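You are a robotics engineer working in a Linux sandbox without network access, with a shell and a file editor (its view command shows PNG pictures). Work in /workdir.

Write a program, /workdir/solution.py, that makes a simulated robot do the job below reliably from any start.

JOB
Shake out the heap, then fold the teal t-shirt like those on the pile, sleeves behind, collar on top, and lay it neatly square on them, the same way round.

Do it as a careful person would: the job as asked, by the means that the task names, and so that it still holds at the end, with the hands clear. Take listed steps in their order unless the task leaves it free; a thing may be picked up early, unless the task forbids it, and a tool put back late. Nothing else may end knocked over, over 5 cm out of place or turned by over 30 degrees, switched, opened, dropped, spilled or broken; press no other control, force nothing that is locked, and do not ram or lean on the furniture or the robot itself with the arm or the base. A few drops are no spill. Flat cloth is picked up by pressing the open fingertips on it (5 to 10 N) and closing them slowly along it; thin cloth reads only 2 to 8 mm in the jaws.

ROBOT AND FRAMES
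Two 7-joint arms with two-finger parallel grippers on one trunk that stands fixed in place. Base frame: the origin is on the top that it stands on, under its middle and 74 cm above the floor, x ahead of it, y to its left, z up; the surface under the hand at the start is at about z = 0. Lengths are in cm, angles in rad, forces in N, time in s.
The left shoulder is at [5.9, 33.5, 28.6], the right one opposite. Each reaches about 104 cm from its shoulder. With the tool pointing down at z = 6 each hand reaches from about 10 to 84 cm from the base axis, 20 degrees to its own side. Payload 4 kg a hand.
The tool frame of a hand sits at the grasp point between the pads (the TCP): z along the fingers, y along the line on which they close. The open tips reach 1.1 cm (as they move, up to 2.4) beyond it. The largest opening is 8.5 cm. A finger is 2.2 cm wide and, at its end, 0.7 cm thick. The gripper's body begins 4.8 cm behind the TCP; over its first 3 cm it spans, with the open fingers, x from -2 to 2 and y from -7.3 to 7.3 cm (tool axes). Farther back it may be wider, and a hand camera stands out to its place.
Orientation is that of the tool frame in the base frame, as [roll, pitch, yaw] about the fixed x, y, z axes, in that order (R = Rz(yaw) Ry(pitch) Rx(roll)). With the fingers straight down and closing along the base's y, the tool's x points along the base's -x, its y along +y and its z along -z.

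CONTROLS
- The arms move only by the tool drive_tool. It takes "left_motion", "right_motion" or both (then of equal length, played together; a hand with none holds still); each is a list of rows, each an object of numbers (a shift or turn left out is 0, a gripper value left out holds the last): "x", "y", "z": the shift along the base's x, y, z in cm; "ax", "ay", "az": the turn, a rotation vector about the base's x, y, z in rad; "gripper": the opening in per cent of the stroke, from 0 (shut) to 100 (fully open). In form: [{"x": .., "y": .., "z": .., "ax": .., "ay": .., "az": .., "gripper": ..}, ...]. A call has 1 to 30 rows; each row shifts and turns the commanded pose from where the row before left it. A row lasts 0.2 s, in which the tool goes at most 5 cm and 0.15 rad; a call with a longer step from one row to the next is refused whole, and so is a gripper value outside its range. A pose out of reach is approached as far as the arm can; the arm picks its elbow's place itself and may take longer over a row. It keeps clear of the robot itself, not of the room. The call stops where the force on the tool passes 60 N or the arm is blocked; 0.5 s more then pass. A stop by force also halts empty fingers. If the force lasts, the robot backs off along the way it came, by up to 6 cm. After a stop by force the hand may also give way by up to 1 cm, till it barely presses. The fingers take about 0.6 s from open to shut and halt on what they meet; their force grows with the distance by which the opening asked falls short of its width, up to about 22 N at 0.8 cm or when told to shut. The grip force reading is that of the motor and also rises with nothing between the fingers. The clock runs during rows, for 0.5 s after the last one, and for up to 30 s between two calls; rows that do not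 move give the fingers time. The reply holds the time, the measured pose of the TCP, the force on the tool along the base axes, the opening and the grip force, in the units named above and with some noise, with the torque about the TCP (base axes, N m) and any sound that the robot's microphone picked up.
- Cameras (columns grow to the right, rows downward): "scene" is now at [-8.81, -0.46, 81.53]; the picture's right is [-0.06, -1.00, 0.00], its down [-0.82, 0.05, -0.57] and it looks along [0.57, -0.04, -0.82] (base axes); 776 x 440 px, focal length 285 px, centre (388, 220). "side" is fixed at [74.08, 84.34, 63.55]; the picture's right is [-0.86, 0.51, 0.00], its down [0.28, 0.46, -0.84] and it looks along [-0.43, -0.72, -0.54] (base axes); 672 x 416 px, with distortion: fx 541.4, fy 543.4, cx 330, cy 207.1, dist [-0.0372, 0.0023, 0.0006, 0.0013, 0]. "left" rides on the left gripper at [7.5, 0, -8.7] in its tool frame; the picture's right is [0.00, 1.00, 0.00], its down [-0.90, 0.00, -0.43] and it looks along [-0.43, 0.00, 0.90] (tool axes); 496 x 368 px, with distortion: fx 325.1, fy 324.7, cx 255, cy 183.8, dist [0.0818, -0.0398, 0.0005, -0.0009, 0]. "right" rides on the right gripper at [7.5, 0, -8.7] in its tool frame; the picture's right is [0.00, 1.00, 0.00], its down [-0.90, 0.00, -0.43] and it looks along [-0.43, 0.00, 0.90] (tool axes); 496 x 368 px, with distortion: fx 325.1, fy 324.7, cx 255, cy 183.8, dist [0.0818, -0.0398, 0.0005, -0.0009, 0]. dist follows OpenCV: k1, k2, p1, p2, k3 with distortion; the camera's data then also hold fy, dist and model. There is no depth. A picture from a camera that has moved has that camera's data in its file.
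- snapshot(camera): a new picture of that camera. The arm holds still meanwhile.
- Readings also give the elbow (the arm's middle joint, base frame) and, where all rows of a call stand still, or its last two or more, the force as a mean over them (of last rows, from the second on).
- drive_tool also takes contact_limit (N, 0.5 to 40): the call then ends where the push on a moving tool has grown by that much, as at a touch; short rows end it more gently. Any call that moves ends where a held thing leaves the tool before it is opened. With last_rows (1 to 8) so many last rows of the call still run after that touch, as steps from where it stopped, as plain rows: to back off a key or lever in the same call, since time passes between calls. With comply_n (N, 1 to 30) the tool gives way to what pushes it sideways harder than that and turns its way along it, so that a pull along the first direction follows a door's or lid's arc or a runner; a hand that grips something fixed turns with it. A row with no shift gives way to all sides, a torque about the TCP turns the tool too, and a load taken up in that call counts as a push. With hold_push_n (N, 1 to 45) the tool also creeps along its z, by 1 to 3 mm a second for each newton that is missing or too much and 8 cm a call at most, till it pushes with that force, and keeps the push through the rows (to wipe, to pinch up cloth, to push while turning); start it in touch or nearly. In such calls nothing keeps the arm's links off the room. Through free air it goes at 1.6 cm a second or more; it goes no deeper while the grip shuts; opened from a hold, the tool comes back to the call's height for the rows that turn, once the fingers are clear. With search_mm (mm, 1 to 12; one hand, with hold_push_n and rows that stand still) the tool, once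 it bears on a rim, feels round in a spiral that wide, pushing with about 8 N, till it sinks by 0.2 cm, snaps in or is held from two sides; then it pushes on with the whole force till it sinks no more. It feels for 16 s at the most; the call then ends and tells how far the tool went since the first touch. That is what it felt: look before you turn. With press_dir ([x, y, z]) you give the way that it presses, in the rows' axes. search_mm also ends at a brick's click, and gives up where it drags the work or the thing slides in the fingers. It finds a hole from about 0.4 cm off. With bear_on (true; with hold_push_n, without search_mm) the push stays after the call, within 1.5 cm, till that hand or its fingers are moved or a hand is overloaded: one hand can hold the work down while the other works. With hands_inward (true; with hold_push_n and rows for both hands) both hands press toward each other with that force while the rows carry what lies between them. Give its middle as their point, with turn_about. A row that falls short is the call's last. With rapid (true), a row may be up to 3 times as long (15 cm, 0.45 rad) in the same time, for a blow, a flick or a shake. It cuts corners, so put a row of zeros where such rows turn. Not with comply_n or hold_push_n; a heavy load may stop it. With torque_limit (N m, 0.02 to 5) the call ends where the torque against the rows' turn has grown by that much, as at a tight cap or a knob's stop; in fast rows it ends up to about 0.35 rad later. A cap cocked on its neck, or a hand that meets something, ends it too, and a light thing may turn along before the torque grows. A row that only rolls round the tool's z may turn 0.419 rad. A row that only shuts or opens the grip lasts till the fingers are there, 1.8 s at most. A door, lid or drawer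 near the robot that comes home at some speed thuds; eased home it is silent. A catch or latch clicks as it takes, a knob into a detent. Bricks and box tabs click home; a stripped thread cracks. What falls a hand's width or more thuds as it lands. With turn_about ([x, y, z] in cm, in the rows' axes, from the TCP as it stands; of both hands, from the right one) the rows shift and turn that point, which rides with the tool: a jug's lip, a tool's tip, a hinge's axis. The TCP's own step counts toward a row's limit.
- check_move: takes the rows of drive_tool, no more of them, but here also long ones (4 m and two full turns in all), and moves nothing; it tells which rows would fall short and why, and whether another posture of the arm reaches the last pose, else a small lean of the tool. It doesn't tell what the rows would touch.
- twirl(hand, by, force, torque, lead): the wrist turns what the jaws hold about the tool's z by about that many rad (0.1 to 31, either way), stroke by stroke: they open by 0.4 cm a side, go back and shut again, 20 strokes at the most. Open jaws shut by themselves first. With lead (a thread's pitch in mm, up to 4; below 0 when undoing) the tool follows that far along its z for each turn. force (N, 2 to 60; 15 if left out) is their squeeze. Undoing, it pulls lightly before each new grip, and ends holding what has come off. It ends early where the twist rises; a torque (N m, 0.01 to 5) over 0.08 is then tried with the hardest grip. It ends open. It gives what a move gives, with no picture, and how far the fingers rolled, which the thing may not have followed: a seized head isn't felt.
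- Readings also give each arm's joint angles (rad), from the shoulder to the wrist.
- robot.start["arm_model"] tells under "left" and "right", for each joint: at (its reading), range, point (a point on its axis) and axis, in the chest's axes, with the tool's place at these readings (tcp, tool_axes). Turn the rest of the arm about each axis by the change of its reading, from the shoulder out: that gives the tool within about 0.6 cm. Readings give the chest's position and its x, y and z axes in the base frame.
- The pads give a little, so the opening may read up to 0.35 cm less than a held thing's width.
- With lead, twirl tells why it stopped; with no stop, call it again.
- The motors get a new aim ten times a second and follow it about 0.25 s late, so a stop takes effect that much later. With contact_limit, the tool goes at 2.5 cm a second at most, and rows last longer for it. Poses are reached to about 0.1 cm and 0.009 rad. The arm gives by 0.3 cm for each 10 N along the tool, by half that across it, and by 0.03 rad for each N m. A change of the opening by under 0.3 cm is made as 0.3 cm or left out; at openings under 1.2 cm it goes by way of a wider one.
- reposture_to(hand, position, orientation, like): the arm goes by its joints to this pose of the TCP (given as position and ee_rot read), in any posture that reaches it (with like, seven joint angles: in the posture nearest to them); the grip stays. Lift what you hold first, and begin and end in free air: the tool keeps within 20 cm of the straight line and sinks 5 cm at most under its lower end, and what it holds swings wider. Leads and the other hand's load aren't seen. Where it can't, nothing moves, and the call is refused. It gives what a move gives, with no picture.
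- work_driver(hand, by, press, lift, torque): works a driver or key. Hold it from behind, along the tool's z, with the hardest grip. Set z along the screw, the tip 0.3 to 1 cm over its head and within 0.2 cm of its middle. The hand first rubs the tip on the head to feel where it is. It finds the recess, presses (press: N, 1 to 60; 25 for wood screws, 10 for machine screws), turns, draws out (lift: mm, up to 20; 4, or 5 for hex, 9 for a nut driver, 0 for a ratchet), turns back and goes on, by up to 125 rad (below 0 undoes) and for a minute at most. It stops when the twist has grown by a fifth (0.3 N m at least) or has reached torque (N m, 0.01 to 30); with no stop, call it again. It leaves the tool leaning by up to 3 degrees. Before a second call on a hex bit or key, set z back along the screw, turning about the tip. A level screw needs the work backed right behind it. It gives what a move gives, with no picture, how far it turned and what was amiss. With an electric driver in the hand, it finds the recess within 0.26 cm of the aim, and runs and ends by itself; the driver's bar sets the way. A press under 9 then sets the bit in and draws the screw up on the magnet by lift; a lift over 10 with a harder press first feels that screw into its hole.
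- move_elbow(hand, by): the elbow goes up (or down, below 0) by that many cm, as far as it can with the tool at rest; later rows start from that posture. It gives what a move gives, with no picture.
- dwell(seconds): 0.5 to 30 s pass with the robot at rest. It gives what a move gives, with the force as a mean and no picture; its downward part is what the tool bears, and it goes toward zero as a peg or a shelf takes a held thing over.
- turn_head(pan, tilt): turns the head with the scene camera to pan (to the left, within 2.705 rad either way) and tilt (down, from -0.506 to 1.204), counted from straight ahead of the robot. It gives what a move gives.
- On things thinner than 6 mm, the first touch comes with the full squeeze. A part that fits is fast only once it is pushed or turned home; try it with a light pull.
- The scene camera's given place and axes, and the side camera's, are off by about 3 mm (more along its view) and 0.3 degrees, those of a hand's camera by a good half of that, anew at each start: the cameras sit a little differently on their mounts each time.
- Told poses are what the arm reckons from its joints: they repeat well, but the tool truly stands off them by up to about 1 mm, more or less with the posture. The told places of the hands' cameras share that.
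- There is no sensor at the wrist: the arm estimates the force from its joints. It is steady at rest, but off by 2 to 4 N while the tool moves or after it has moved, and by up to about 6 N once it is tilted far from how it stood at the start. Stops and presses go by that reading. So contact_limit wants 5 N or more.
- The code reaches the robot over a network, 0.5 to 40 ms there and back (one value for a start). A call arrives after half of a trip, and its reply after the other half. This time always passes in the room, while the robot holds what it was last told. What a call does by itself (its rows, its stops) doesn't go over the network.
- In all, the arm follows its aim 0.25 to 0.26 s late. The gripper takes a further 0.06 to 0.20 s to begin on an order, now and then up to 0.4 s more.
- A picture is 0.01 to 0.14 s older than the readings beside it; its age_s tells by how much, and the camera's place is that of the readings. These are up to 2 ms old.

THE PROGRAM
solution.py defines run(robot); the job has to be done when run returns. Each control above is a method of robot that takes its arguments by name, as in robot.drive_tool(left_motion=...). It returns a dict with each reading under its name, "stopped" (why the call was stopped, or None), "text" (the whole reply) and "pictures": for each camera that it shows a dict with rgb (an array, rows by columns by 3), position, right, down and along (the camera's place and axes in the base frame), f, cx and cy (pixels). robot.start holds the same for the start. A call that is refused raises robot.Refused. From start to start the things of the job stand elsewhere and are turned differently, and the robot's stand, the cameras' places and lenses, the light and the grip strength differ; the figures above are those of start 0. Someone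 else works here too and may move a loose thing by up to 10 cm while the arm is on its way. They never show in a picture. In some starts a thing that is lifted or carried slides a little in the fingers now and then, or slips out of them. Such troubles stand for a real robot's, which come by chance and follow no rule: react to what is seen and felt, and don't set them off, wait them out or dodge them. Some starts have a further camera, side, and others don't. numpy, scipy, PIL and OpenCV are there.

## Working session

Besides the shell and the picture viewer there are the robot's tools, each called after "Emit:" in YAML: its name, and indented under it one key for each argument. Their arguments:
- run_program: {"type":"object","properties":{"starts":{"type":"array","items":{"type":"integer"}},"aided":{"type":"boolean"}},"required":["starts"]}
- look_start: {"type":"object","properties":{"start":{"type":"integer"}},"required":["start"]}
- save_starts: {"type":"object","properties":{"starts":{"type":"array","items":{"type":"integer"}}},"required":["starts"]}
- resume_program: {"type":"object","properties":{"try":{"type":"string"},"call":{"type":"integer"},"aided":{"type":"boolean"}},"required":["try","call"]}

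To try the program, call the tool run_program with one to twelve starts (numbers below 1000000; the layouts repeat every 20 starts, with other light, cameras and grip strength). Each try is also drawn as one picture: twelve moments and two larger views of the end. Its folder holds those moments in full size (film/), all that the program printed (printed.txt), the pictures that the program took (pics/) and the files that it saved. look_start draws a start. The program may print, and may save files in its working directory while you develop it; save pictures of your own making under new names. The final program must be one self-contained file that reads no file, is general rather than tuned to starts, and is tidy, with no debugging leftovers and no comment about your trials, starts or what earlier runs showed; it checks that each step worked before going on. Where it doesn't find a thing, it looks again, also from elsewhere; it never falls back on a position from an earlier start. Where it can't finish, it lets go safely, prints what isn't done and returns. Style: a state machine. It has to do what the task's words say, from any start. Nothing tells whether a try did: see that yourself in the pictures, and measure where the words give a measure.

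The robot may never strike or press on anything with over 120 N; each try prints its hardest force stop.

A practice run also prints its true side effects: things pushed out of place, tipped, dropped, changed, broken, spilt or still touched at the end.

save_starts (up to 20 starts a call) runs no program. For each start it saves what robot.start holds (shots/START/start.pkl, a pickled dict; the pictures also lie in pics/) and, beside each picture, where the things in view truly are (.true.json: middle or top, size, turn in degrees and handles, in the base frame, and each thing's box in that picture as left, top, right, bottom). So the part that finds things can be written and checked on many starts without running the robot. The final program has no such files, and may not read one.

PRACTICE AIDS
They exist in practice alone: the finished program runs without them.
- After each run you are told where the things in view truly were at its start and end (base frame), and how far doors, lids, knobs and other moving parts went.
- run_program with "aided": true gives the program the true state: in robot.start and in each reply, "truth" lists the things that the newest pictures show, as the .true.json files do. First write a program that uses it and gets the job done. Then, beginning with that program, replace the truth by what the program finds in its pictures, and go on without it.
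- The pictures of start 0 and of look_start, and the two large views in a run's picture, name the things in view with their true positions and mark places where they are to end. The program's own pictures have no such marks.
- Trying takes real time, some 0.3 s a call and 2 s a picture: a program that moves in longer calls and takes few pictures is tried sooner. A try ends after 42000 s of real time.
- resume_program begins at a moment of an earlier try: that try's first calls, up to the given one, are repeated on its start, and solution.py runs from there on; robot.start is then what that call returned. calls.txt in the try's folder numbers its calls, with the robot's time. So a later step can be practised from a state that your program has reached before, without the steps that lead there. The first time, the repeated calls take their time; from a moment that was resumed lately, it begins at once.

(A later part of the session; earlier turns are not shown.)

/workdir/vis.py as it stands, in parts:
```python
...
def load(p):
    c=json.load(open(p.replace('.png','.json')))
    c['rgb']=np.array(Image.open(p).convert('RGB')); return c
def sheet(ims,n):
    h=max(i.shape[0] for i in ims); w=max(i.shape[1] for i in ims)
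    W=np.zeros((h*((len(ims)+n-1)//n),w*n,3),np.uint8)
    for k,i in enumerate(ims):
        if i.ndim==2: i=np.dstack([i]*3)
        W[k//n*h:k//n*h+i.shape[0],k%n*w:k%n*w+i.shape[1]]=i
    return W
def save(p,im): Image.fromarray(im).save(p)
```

View /workdir/v/a.png

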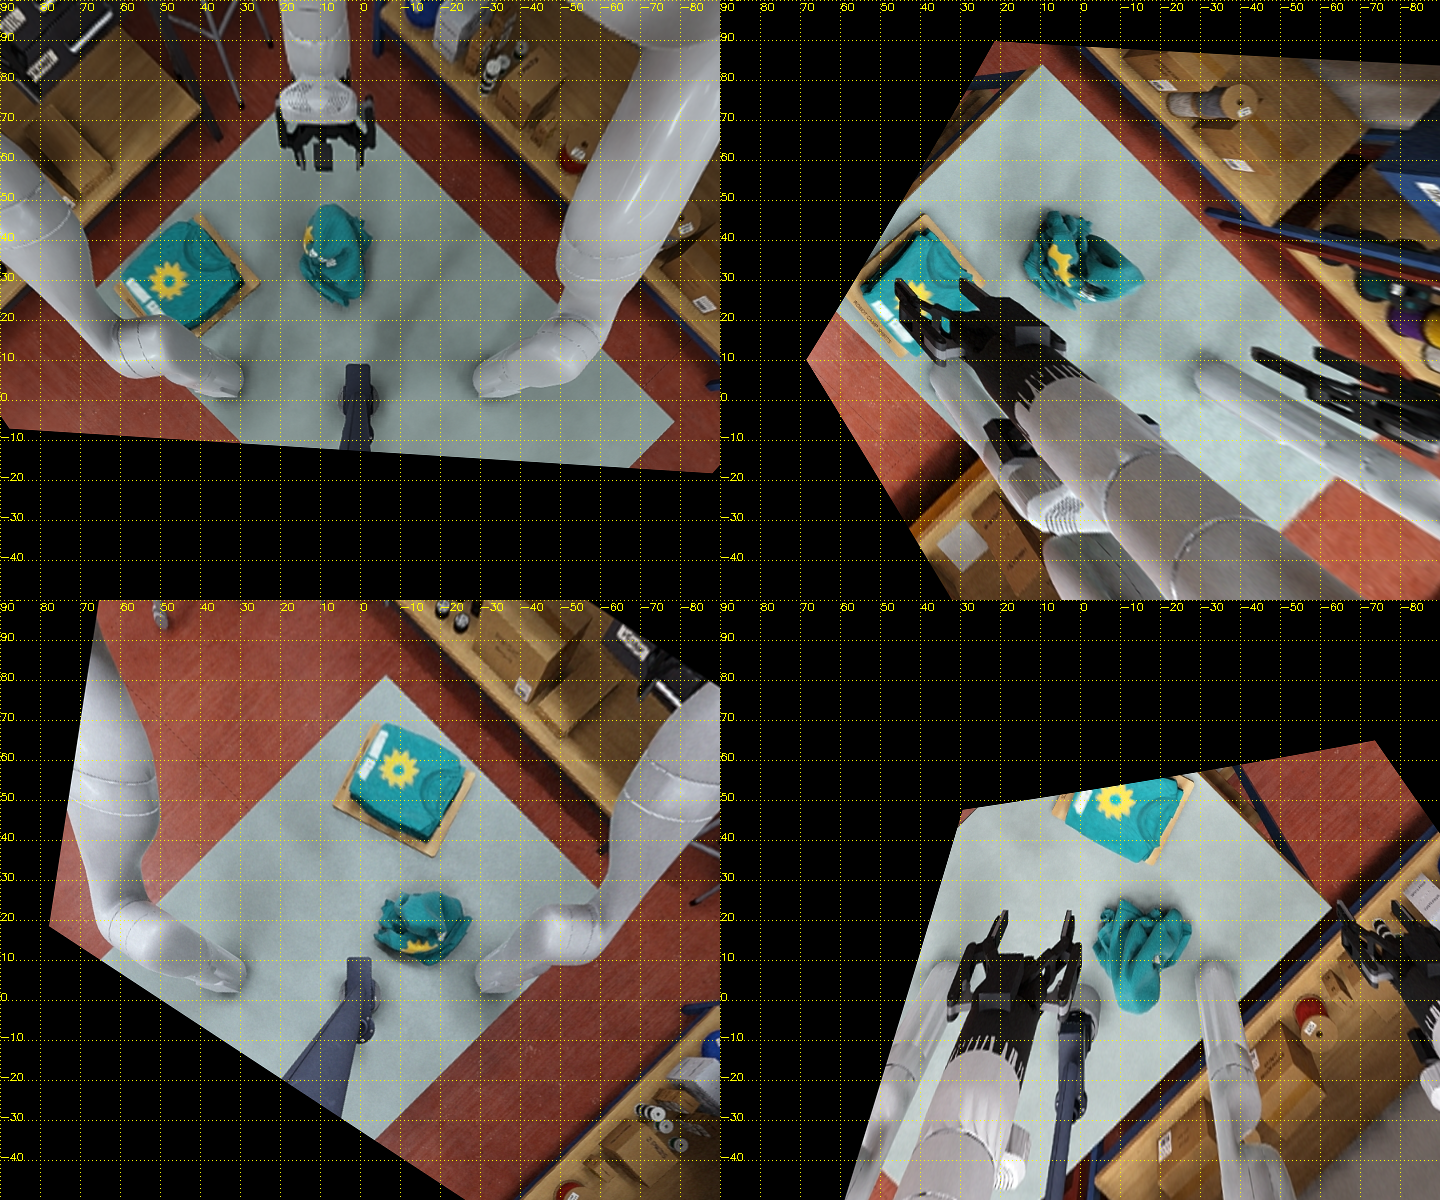

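View /workdir/runs/002_start6/pics/000_side.png

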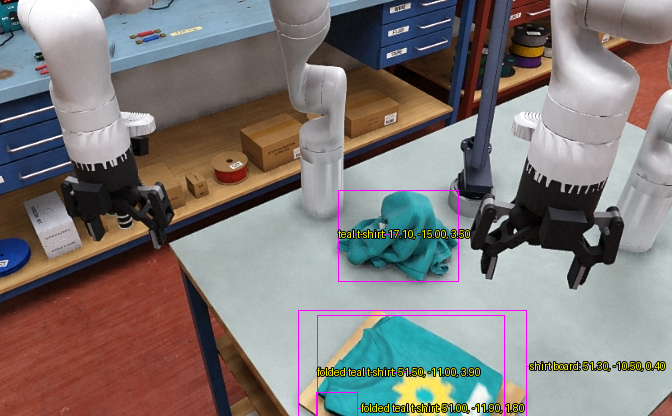

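```bash
cd /workdir
cat > kin.py <<'EOF'
import numpy as np
from scipy.spatial.transform import Rotation as Rot
def rotv(v): return Rot.from_rotvec(v).as_matrix()
def down(yaw):
    """tool pointing down, tool x (camera side) along heading yaw"""
    c,s=np.cos(yaw),np.sin(yaw)
    return np.array([[c,s,0],[s,-c,0],[0,0,-1.]])
def frame(z,x):
    z=np.asarray(z,float); z=z/np.linalg.norm(z); x=np.asarray(x,float); x=x-z*(x@z); x/=np.linalg.norm(x)
    return np.column_stack([x,np.cross(z,x),z])
class Arm:
    def __init__(s,m,chest):
        s.at=np.array(m['at']); s.rng=np.array(m['range']); s.pt=np.array(m['point'])+chest; s.ax=np.array(m['axis'])
        s.ax/=np.linalg.norm(s.ax,axis=1)[:,None]
        s.tcp=np.array(m['tcp'])+chest; s.R=Rot.from_matrix(np.array(m['tool_axes']).T).as_matrix()
    def fk(s,q):
        R=np.eye(3); t=np.zeros(3); P=[];A=[]
        Rs=rotv(s.ax*(q-s.at)[:,None])
        for i in range(7):
            P.append(R@s.pt[i]+t); A.append(R@s.ax[i])
            t=t+R@(s.pt[i]-Rs[i]@s.pt[i]); R=R@Rs[i]
        return R@s.tcp+t,R@s.R,np.array(P),np.array(A)
    def ik(s,p,R,q,it=60,q0=None):
        q=np.array(q,float)
        for k in range(it):
            t,Rc,P,A=s.fk(q)
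            e=np.r_[(p-t)/30,Rot.from_matrix(R@Rc.T).as_rotvec()]
            if np.abs(e).max()<1e-3 and (q0 is None or k>25): break
            J=np.vstack([np.cross(A,t-P).T/30,A.T])
            Ji=J.T@np.linalg.inv(J@J.T+1e-3*np.eye(6))
            d=Ji@e
            if q0 is not None and k<25: d+=(np.eye(7)-Ji@J)@(q0-q)*0.3
            d*=min(1,0.3/(np.abs(d).max()+1e-9))
            q=np.clip(q+d,s.rng[:,0],s.rng[:,1])
        return q,np.abs(e).max()
EOF
cat > lib.py <<'EOF'
import numpy as np, time, pickle
from kin import *
H=('left','right')
class Bot:
    def __init__(s,robot):
        s.r=robot; s.s=robot.start; s.t0=time.time(); s.n=0
    def pose(s,h):
        return np.array(s.s[h+'_position'],float),Rot.from_euler('xyz',s.s[h+'_ee_rot']).as_matrix()
    def log(s,tag=''):
        a=s.s
        print(f"[{time.time()-s.t0:5.0f}s clk {a['clock']:.1f}] {tag} stop={a['stopped']}",*[f"\n    {h[0]} {a[h+'_position']} w{a[h+'_grip_width']} F{a[h+'_force']} q{np.round(a[h+'_joint angles'],2).tolist()}" for h in H],flush=True)
    def drive(s,**k):
        s.s=s.r.drive_tool(**k); return s.s
    def rows(s,h,poses,grip=None):
        p,R=s.pose(h); out=[]
        for i,(p2,R2) in enumerate(poses):
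            d=p2-p; w=Rot.from_matrix(R2@R.T).as_rotvec(); p,R=p2,R2
            r=dict(zip(('x','y','z','ax','ay','az'),map(float,np.r_[d,w])))
            if grip is not None: r['gripper']=float(grip)
            out.append(r)
        return out
    def move(s,speed=4.5,turn=0.14,grip={},**T):
        kw={k:T.pop(k) for k in list(T) if k not in H}
        n=1; seg={}
        for h,t in T.items():
            p,R=s.pose(h); p2=p if t[0] is None else np.array(t[0],float); R2=R if t[1] is None else t[1]
            w=Rot.from_matrix(R2@R.T).as_rotvec() if len(t)<3 else np.array(t[2])
            seg[h]=(p,R,p2,w); n=max(n,int(np.ceil(max(np.linalg.norm(p2-p)/speed,np.linalg.norm(w)/turn))))
        rows={h:s.rows(h,[(p+(p2-p)*f,rotv(w*f)@R) for f in np.arange(1,n+1)/n],grip.get(h)) for h,(p,R,p2,w) in seg.items()}
        for i in range(0,n,30):
            s.drive(**{h+'_motion':r[i:i+30] for h,r in rows.items()},**kw)
            if s.s['stopped']: break
        return s.s
    def snap(s,c):
        a=s.r.snapshot(camera=c); s.last=a
        if 'truth' in a:
            for t in a['truth'] if isinstance(a['truth'],list) else [a['truth']]:
                if t.get('name')=='teal t-shirt': print('   truth',{k:v for k,v in t.items() if k not in('name','box')})
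        return a['pictures'][c]
EOF
python3 -c "
import pickle
from kin import *
s=pickle.load(open('shots/0/start.pkl','rb'))
for h in ('left','right'):
    a=Arm(s['arm_model'][h],np.array(s['chest position']))
    q=np.array(s[h+'_joint angles']); print(a.fk(q)[0])
    p=a.fk(q)[0]
    for yaw in [np.pi-0.3,np.pi+0.3]:
        print(h,yaw,np.round(a.ik(p,down(yaw),q)[0],2))
    print(np.round(a.fk(np.zeros(7))[2],1),np.round(a.fk(np.zeros(7))[3],2),np.round(a.fk(np.zeros(7))[0],1),np.round(a.fk(np.zeros(7))[1],2))
"
cat > solution.py <<'EOF'
from lib import *
def run(robot):
    b=Bot(robot); b.log('start'); print(robot.start.get('truth'))
    a=b.move(left=([40,42,25],None)); b.log('over pile'); print(a.keys()); print(a['text']); print(list(a['pictures']))
    b.snap('left'); b.log('snap')
    b.move(right=([37,4.5,14],None)); b.log('above')
    b.move(right=([37,4.5,7],None),speed=2); b.log('in')
    b.drive(right_motion=[{'gripper':0}]); b.log('shut'); print(b.s['text'])
    b.move(right=([35,-3,35],None),left=([45,50,40],None)); b.log('up'); b.snap('side')
    b.move(right=([32,-8,60],None)); b.log('up'); b.snap('side'); b.snap('scene'); b.snap('right')
EOF
```

```text
[47.834344   57.41337811 27.90531119]
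left 2.8415926535897933 [-0.2   0.47  0.53  1.39 -0.24  1.35 -2.11]
left 3.441592653589793 [-0.11  0.49  0.67  1.4  -0.3   1.36 -2.65]
[[  6.   33.   15.7]
 [  6.   33.5  28.6]
 [  6.   34.2  49.6]
 [  6.   33.5  70.6]
 [  6.   32.9  91.5]
 [  6.   32.9 102.1]
 [  6.   32.9 118.8]] [[ 0.  0. -1.]
 [-0.  1.  0.]
 [-0. -0.  1.]
 [-0.  1. -0.]
 [ 0. -0.  1.]
 [-0.  1.  0.]
 [ 0. -0.  1.]] [  6.   32.9 133. ] [[-1.  0.  0.]
 [-0. -1. -0.]
 [ 0. -0.  1.]]
[37.37739225  4.45767619 27.18836586]
right 2.8415926535897933 [ 0.93  0.45  0.09  1.38 -0.04  1.31  2.01]
right 3.441592653589793 [ 0.85  0.46 -0.04  1.38  0.02  1.31  2.56]
[[  6.  -33.   15.7]
 [  6.  -33.5  28.6]
 [  6.  -34.2  49.6]
 [  6.  -33.5  70.6]
 [  6.  -32.9  91.5]
 [  6.  -32.9 102.1]
 [  6.  -32.9 118.8]] [[ 0.  0.  1.]
 [ 0.  1.  0.]
 [ 0.  0. -1.]
 [ 0.  1.  0.]
 [-0.  0. -1.]
 [ 0.  1.  0.]
 [ 0.  0. -1.]] [  6.  -32.9 133. ] [[-1. -0. -0.]
 [ 0. -1. -0.]
 [-0. -0.  1.]]
```

Emit:
run_program:
  starts: [0]
  aided: true

```text
start 0: the program crashed; ended at 0 s after 0 calls; force stops 0; side effects: none; picture: runs/003_start0/film.png
truly, at the start (base frame, cm): teal t-shirt middle [35.9, 5.6, 3.5], its own corners (two of the hem, then the upper outer ends) [[30.0, 0.2, 0.2], [34.0, 6.9, 0.1], [44.1, -0.2, 0.1], [26.5, 6.5, 0.4]], the middle of its top edge [46.1, 8.3, 0.2], 17% lying open; folded teal t-shirt middle [29.4, 42.2, 3.9], turned -138.0 degrees; folded teal t-shirt middle [29.3, 41.3, 1.8], turned -139.0 degrees; shirt board middle [28.9, 42.2, 0.4], turned -139.0 degrees
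truly, at the end (base frame, cm): teal t-shirt middle [35.9, 5.6, 3.5], its own corners (two of the hem, then the upper outer ends) [[30.0, 0.2, 0.2], [34.0, 6.9, 0.1], [44.1, -0.2, 0.1], [26.5, 6.5, 0.4]], the middle of its top edge [46.1, 8.3, 0.2], 17% lying open; folded teal t-shirt middle [29.4, 42.2, 3.9], turned -138.0 degrees; folded teal t-shirt middle [29.3, 41.3, 1.8], turned -139.0 degrees; shirt board middle [28.9, 42.2, 0.4], turned -139.0 degrees
Traceback (most recent call last):
  File "solution.py", line 1, in <module>
    from lib import *
ModuleNotFoundError: No module named 'lib'
```

```bash
cd /workdir; cp solution.py exp.py; cat > mk.sh <<'EOF'
#!/bin/sh
cat kin.py lib.py ${1:-exp.py} | grep -v -E '^from (kin|lib|vis) import' > solution.py
EOF
chmod +x mk.sh; ./mk.sh
```

```text
(no output)
```

Emit:
run_program:
  starts: [0]
  aided: true

```text
start 0: the program ran to its end; ended at 10 s after 11 calls; force stops 0; side effects: camp shirt is still touched; picture: runs/004_start0/film.png
truly, at the start (base frame, cm): teal t-shirt middle [35.9, 5.6, 3.5], its own corners (two of the hem, then the upper outer ends) [[30.0, 0.2, 0.2], [34.0, 6.9, 0.1], [44.1, -0.2, 0.1], [26.5, 6.5, 0.4]], the middle of its top edge [46.1, 8.3, 0.2], 17% lying open; folded teal t-shirt middle [29.4, 42.2, 3.9], turned -138.0 degrees; folded teal t-shirt middle [29.3, 41.3, 1.8], turned -139.0 degrees; shirt board middle [28.9, 42.2, 0.4], turned -139.0 degrees
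truly, at the end (base frame, cm): teal t-shirt middle [31.7, -6.6, 43.4], its own corners (two of the hem, then the upper outer ends) [[30.1, -11.2, 37.8], [28.7, -4.4, 42.0], [42.0, -4.5, 36.0], [27.8, -12.4, 28.2]], the middle of its top edge [34.1, 1.1, 30.5], 12% lying open; folded teal t-shirt middle [29.4, 42.2, 3.9], turned -138.0 degrees; folded teal t-shirt middle [29.3, 41.3, 1.8], turned -139.0 degrees; shirt board middle [28.9, 42.2, 0.4], turned -139.0 degrees
, -0.0, 1.69, 0.0, 0.76, 2.26]
clock: 6.4
left_position: [39.97, 42.0, 25.0]
left_ee_rot: [-3.141, 0.0, 3.141]
left_force: [0.0, -1.4, -1.1]
left_mean force: [0.0, -1.4, -1.12]
left_torque: [0.27, -0.1, -0.07]
left_grip_width: 8.53
left_grip_force: 0.1
left_joint angles: [0.23, 0.176, 0.581, 1.883, -0.106, 1.112, -2.752]
left_elbow: [13.7, 31.92, 69.89]
right_position: [37.0, 4.46, 7.05]
right_ee_rot: [3.141, 0.0, 3.141]
right_force: [0.2, 1.3, -0.5]
right_mean force: [0.06, 0.7, 0.12]
right_torque: [-0.28, -0.08, -0.01]
right_grip_width: 1.16
right_grip_force: 21.4
right_joint angles: [0.876, 0.698, -0.002, 1.686, 0.002, 0.757, 2.264]
right_elbow: [23.71, -12.61, 60.78]
right joints allow a turn about the tool's z of: [6.283, -1.745]
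chest position: [-0.01, 0.0, 28.57]
chest axes: [[1.0, 0.0, 0.0], [0.0, 1.0, 0.0], [0.0, 0.0, 1.0]]
head pan, tilt: [-0.065, 0.962]
[  223s clk 8.5] up stop=None 
    l [45.0, 49.99, 39.96] w8.53 F[-0.7, -1.3, -1.2] q[0.03, 0.29, 0.65, 1.26, -0.18, 1.64, -2.56] 
    r [34.98, -3.02, 34.92] w1.16 F[0.3, 0.6, -0.6] q[0.79, 0.25, -0.01, 1.43, 0.0, 1.46, 2.34]
   truth {'centre': [33.8, -2.9, 24.7], 'corners': [[35.7, 5.8, 16.8], [23.7, 0.7, 10.9], [31.9, -11.9, 18.1], [45.7, -1.6, 18.9]], 'top_z': 38.3, 'own_corners': [[32.2, -7.4, 19.2], [30.7, -0.7, 23.3], [44.4, -1.3, 17.2], [28.8, -9.1, 9.7]], 'lies_open': 0.13, 'neck': [35.8, 4.5, 11.6]}
[  287s clk 10.1] up stop=None 
    l [44.99, 49.97, 39.96] w8.53 F[-0.7, -1.4, -1.2] q[0.03, 0.29, 0.65, 1.26, -0.17, 1.64, -2.56] 
    r [32.72, -6.87, 53.64] w1.16 F[0.9, 1.6, -1.4] q[0.84, 0.22, 0.1, 0.86, -0.03, 2.05, 2.4]
   truth {'centre': [31.7, -6.7, 43.4], 'corners': [[33.6, 2.2, 35.6], [21.6, -4.5, 30.3], [29.9, -15.7, 36.8], [43.5, -5.1, 37.8]], 'top_z': 57.0, 'own_corners': [[30.3, -11.0, 37.8], [28.6, -4.4, 42.0], [42.2, -4.7, 36.1], [27.2, -12.8, 28.2]], 'lies_open': 0.13, 'neck': [33.9, 0.9, 30.4]}
   truth {'centre': [31.7, -6.6, 43.4], 'corners': [[33.7, 2.3, 35.7], [21.8, -4.4, 30.2], [29.7, -15.7, 36.8], [43.4, -4.9, 37.8]], 'top_z': 57.0, 'own_corners': [[30.2, -11.1, 37.8], [28.6, -4.4, 42.0], [42.1, -4.6, 36.0], [27.5, -12.6, 28.2]], 'lies_open': 0.13, 'neck': [34.1, 1.0, 30.5]}
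   truth {'centre': [31.7, -6.6, 43.4], 'corners': [[33.8, 2.3, 35.7], [21.9, -4.3, 30.2], [29.7, -15.7, 36.8], [43.3, -4.9, 37.7]], 'top_z': 57.0, 'own_corners': [[30.1, -11.2, 37.8], [28.6, -4.4, 42.0], [42.0, -4.5, 36.0], [27.7, -12.5, 28.2]], 'lies_open': 0.12, 'neck': [34.1, 1.0, 30.5]}
```

```bash
cd /workdir; ls runs/*/ runs/004*/pics; cat runs/004*/calls.txt | cut -c1-200
```

```text
runs/002_start6/:
pics

runs/003_start0/:
film
film.png
pics
printed.txt
solution.py

runs/004_start0/:
calls.txt
film
film.png
pics
printed.txt
solution.py

runs/004_start0/pics:
000_left.json
000_left.png
000_right.json
000_right.png
000_scene.json
000_scene.png
000_side.json
000_side.png
002_left.json
002_left.png
008_side.json
008_side.png
010_side.json
010_side.png
011_scene.json
011_scene.png
012_right.json
012_right.png
1 1.4 s drive_tool
2 1.4 s snapshot
3 2.6 s drive_tool
4 3.9 s drive_tool
5 6.4 s drive_tool
6 8.5 s drive_tool
7 8.6 s snapshot
8 10.1 s drive_tool
9 10.2 s snapshot
10 10.2 s snapshot
11 10.2 s snapshot
```

```bash
cd /workdir; grep -E '^\[|dict_keys|stop|allow' runs/004*/printed.txt | cut -c1-900; head -5 runs/004*/printed.txt | cut -c1-300; ls -la --time-style=full-iso runs/004*/ runs/004*/film | head -40; python3 -c "
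from vis import *
p='runs/004_start0/pics/'
save('v/a.png',sheet([load(p+n+'.png')['rgb'] for n in ['002_left','008_side','010_side','011_scene']],2))"
```

```text
[    0s clk 0.0] start stop=None 
[{'name': 'teal t-shirt', 'centre': [35.9, 5.6, 3.5], 'corners': [[47.5, 7.9, 0.9], [32.7, 14.3, 1.0], [23.5, 2.7, 0.4], [41.1, -3.5, 0.6]], 'top_z': 12.7, 'own_corners': [[30.0, 0.2, 0.2], [34.0, 6.9, 0.1], [44.1, -0.2, 0.1], [26.5, 6.5, 0.4]], 'lies_open': 0.17, 'neck': [46.1, 8.3, 0.2]}, {'name': 'folded teal t-shirt', 'centre': [29.4, 42.2, 3.9], 'size': [21.5, 24.4, 2.1], 'yaw': -138.0, 'tilt': 0, 'foot_top_z': [2.9, 4.9]}, {'name': 'folded teal t-shirt', 'centre': [29.3, 41.3, 1.8], 'size': [21.5, 24.4, 2.1], 'yaw': -139.0, 'tilt': 0, 'foot_top_z': [0.6, 3.0]}, {'name': 'shirt board', 'centre': [28.9, 42.2, 0.4], 'size': [23.0, 28.5, 0.8], 'yaw': -139.0, 'tilt': 0, 'foot_top_z': [0.0, 0.8]}]
[    5s clk 1.4] over pile stop=None 
dict_keys(['stopped', 'text', 'clock', 'left_position', 'left_ee_rot', 'left_force', 'left_torque', 'left_grip_width', 'left_grip_force', 'left_joint angles', 'left_elbow', 'right_position', 'right_ee_rot', 'right_force', 'right_torque', 'right_grip_width', 'right_grip_force', 'right_joint angles', 'right_elbow', "left joints allow a turn about the tool's z of", 'chest position', 'chest axes', 'head pan, tilt', 'truth', 'pictures'])
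left joints allow a turn about the tool's z of: [5.934, -0.349]
[]
[    6s clk 1.4] snap stop=None 
[   14s clk 2.6] above stop=None 
[   46s clk 3.9] in stop=None 
[  139s clk 6.4] shut stop=None 
right joints allow a turn about the tool's z of: [6.283, -1.745]
[  223s clk 8.5] up stop=None 
[  287s clk 10.1] up stop=None 
[    0s clk 0.0] start stop=None 
    l [47.9, 57.35, 27.89] w8.53 F[0.0, 0.0, 0.0] q[-0.15, 0.48, 0.6, 1.4, -0.27, 1.35, -2.38] 
    r [37.37, 4.44, 27.15] w8.53 F[0.0, 0.0, 0.0] q[0.89, 0.45, 0.03, 1.38, -0.01, 1.3, 2.28]
[{'name': 'teal t-shirt', 'centre': [35.9, 5.6, 3.5], 'corners': [[47.5, 7.9, 0.9], [32.7, 14.3, 1.0], [23.5, 2.7, 0.4], [41.1, -3.5, 0.6]], 'top_z': 12.7, 'own_corners': [[30.0, 0.2, 0.2], [34.0, 6.9, 0.1], [44.1, -0.2, 0.1], [26.5, 6.5, 0.4]], 'lies_open': 0.17, 'neck': [46.1, 8.3, 0.2]}, {'name':
[    5s clk 1.4] over pile stop=None 
runs/004_start0/:
total 1204
drwxr-xr-x 4 agent agent    4096 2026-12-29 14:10:51.216715331 +0000 .
drwxr-xr-x 5 agent agent    4096 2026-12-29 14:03:51.504734180 +0000 ..
-rw-r--r-- 1 agent agent     205 1970-01-01 00:00:00.000000000 +0000 calls.txt
drwxr-xr-x 2 agent agent    4096 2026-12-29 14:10:51.204715331 +0000 film
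-rw-r--r-- 1 agent agent 1192892 1970-01-01 00:00:00.000000000 +0000 film.png
drwxr-xr-x 2 agent agent    4096 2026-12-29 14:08:49.305795369 +0000 pics
-rw-r--r-- 1 agent agent    6027 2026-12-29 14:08:49.316720805 +0000 printed.txt
-rw-r--r-- 1 agent agent    4279 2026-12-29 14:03:51.514635954 +0000 solution.py

runs/004_start0/film:
total 3704
drwxr-xr-x 2 agent agent   4096 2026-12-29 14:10:51.204715331 +0000 .
drwxr-xr-x 4 agent agent   4096 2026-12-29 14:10:51.216715331 +0000 ..
-rw-r--r-- 1 agent agent 331449 1970-01-01 00:00:00.000000000 +0000 00_0s.png
-rw-r--r-- 1 agent agent 331449 1970-01-01 00:00:00.000000000 +0000 01_0s.png
-rw-r--r-- 1 agent agent 292675 1970-01-01 00:00:00.000000000 +0000 02_6s.png
-rw-r--r-- 1 agent agent 292675 1970-01-01 00:00:00.000000000 +0000 03_6s.png
-rw-r--r-- 1 agent agent 292675 1970-01-01 00:00:00.000000000 +0000 04_6s.png
-rw-r--r-- 1 agent agent 292675 1970-01-01 00:00:00.000000000 +0000 05_6s.png
-rw-r--r-- 1 agent agent 320197 1970-01-01 00:00:00.000000000 +0000 06_10s.png
-rw-r--r-- 1 agent agent 320197 1970-01-01 00:00:00.000000000 +0000 07_10s.png
-rw-r--r-- 1 agent agent 320197 1970-01-01 00:00:00.000000000 +0000 08_10s.png
-rw-r--r-- 1 agent agent 320197 1970-01-01 00:00:00.000000000 +0000 09_10s.png
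-rw-r--r-- 1 agent agent 321084 1970-01-01 00:00:00.000000000 +0000 10_10s.png
-rw-r--r-- 1 agent agent 321084 1970-01-01 00:00:00.000000000 +0000 11_10s.png
```

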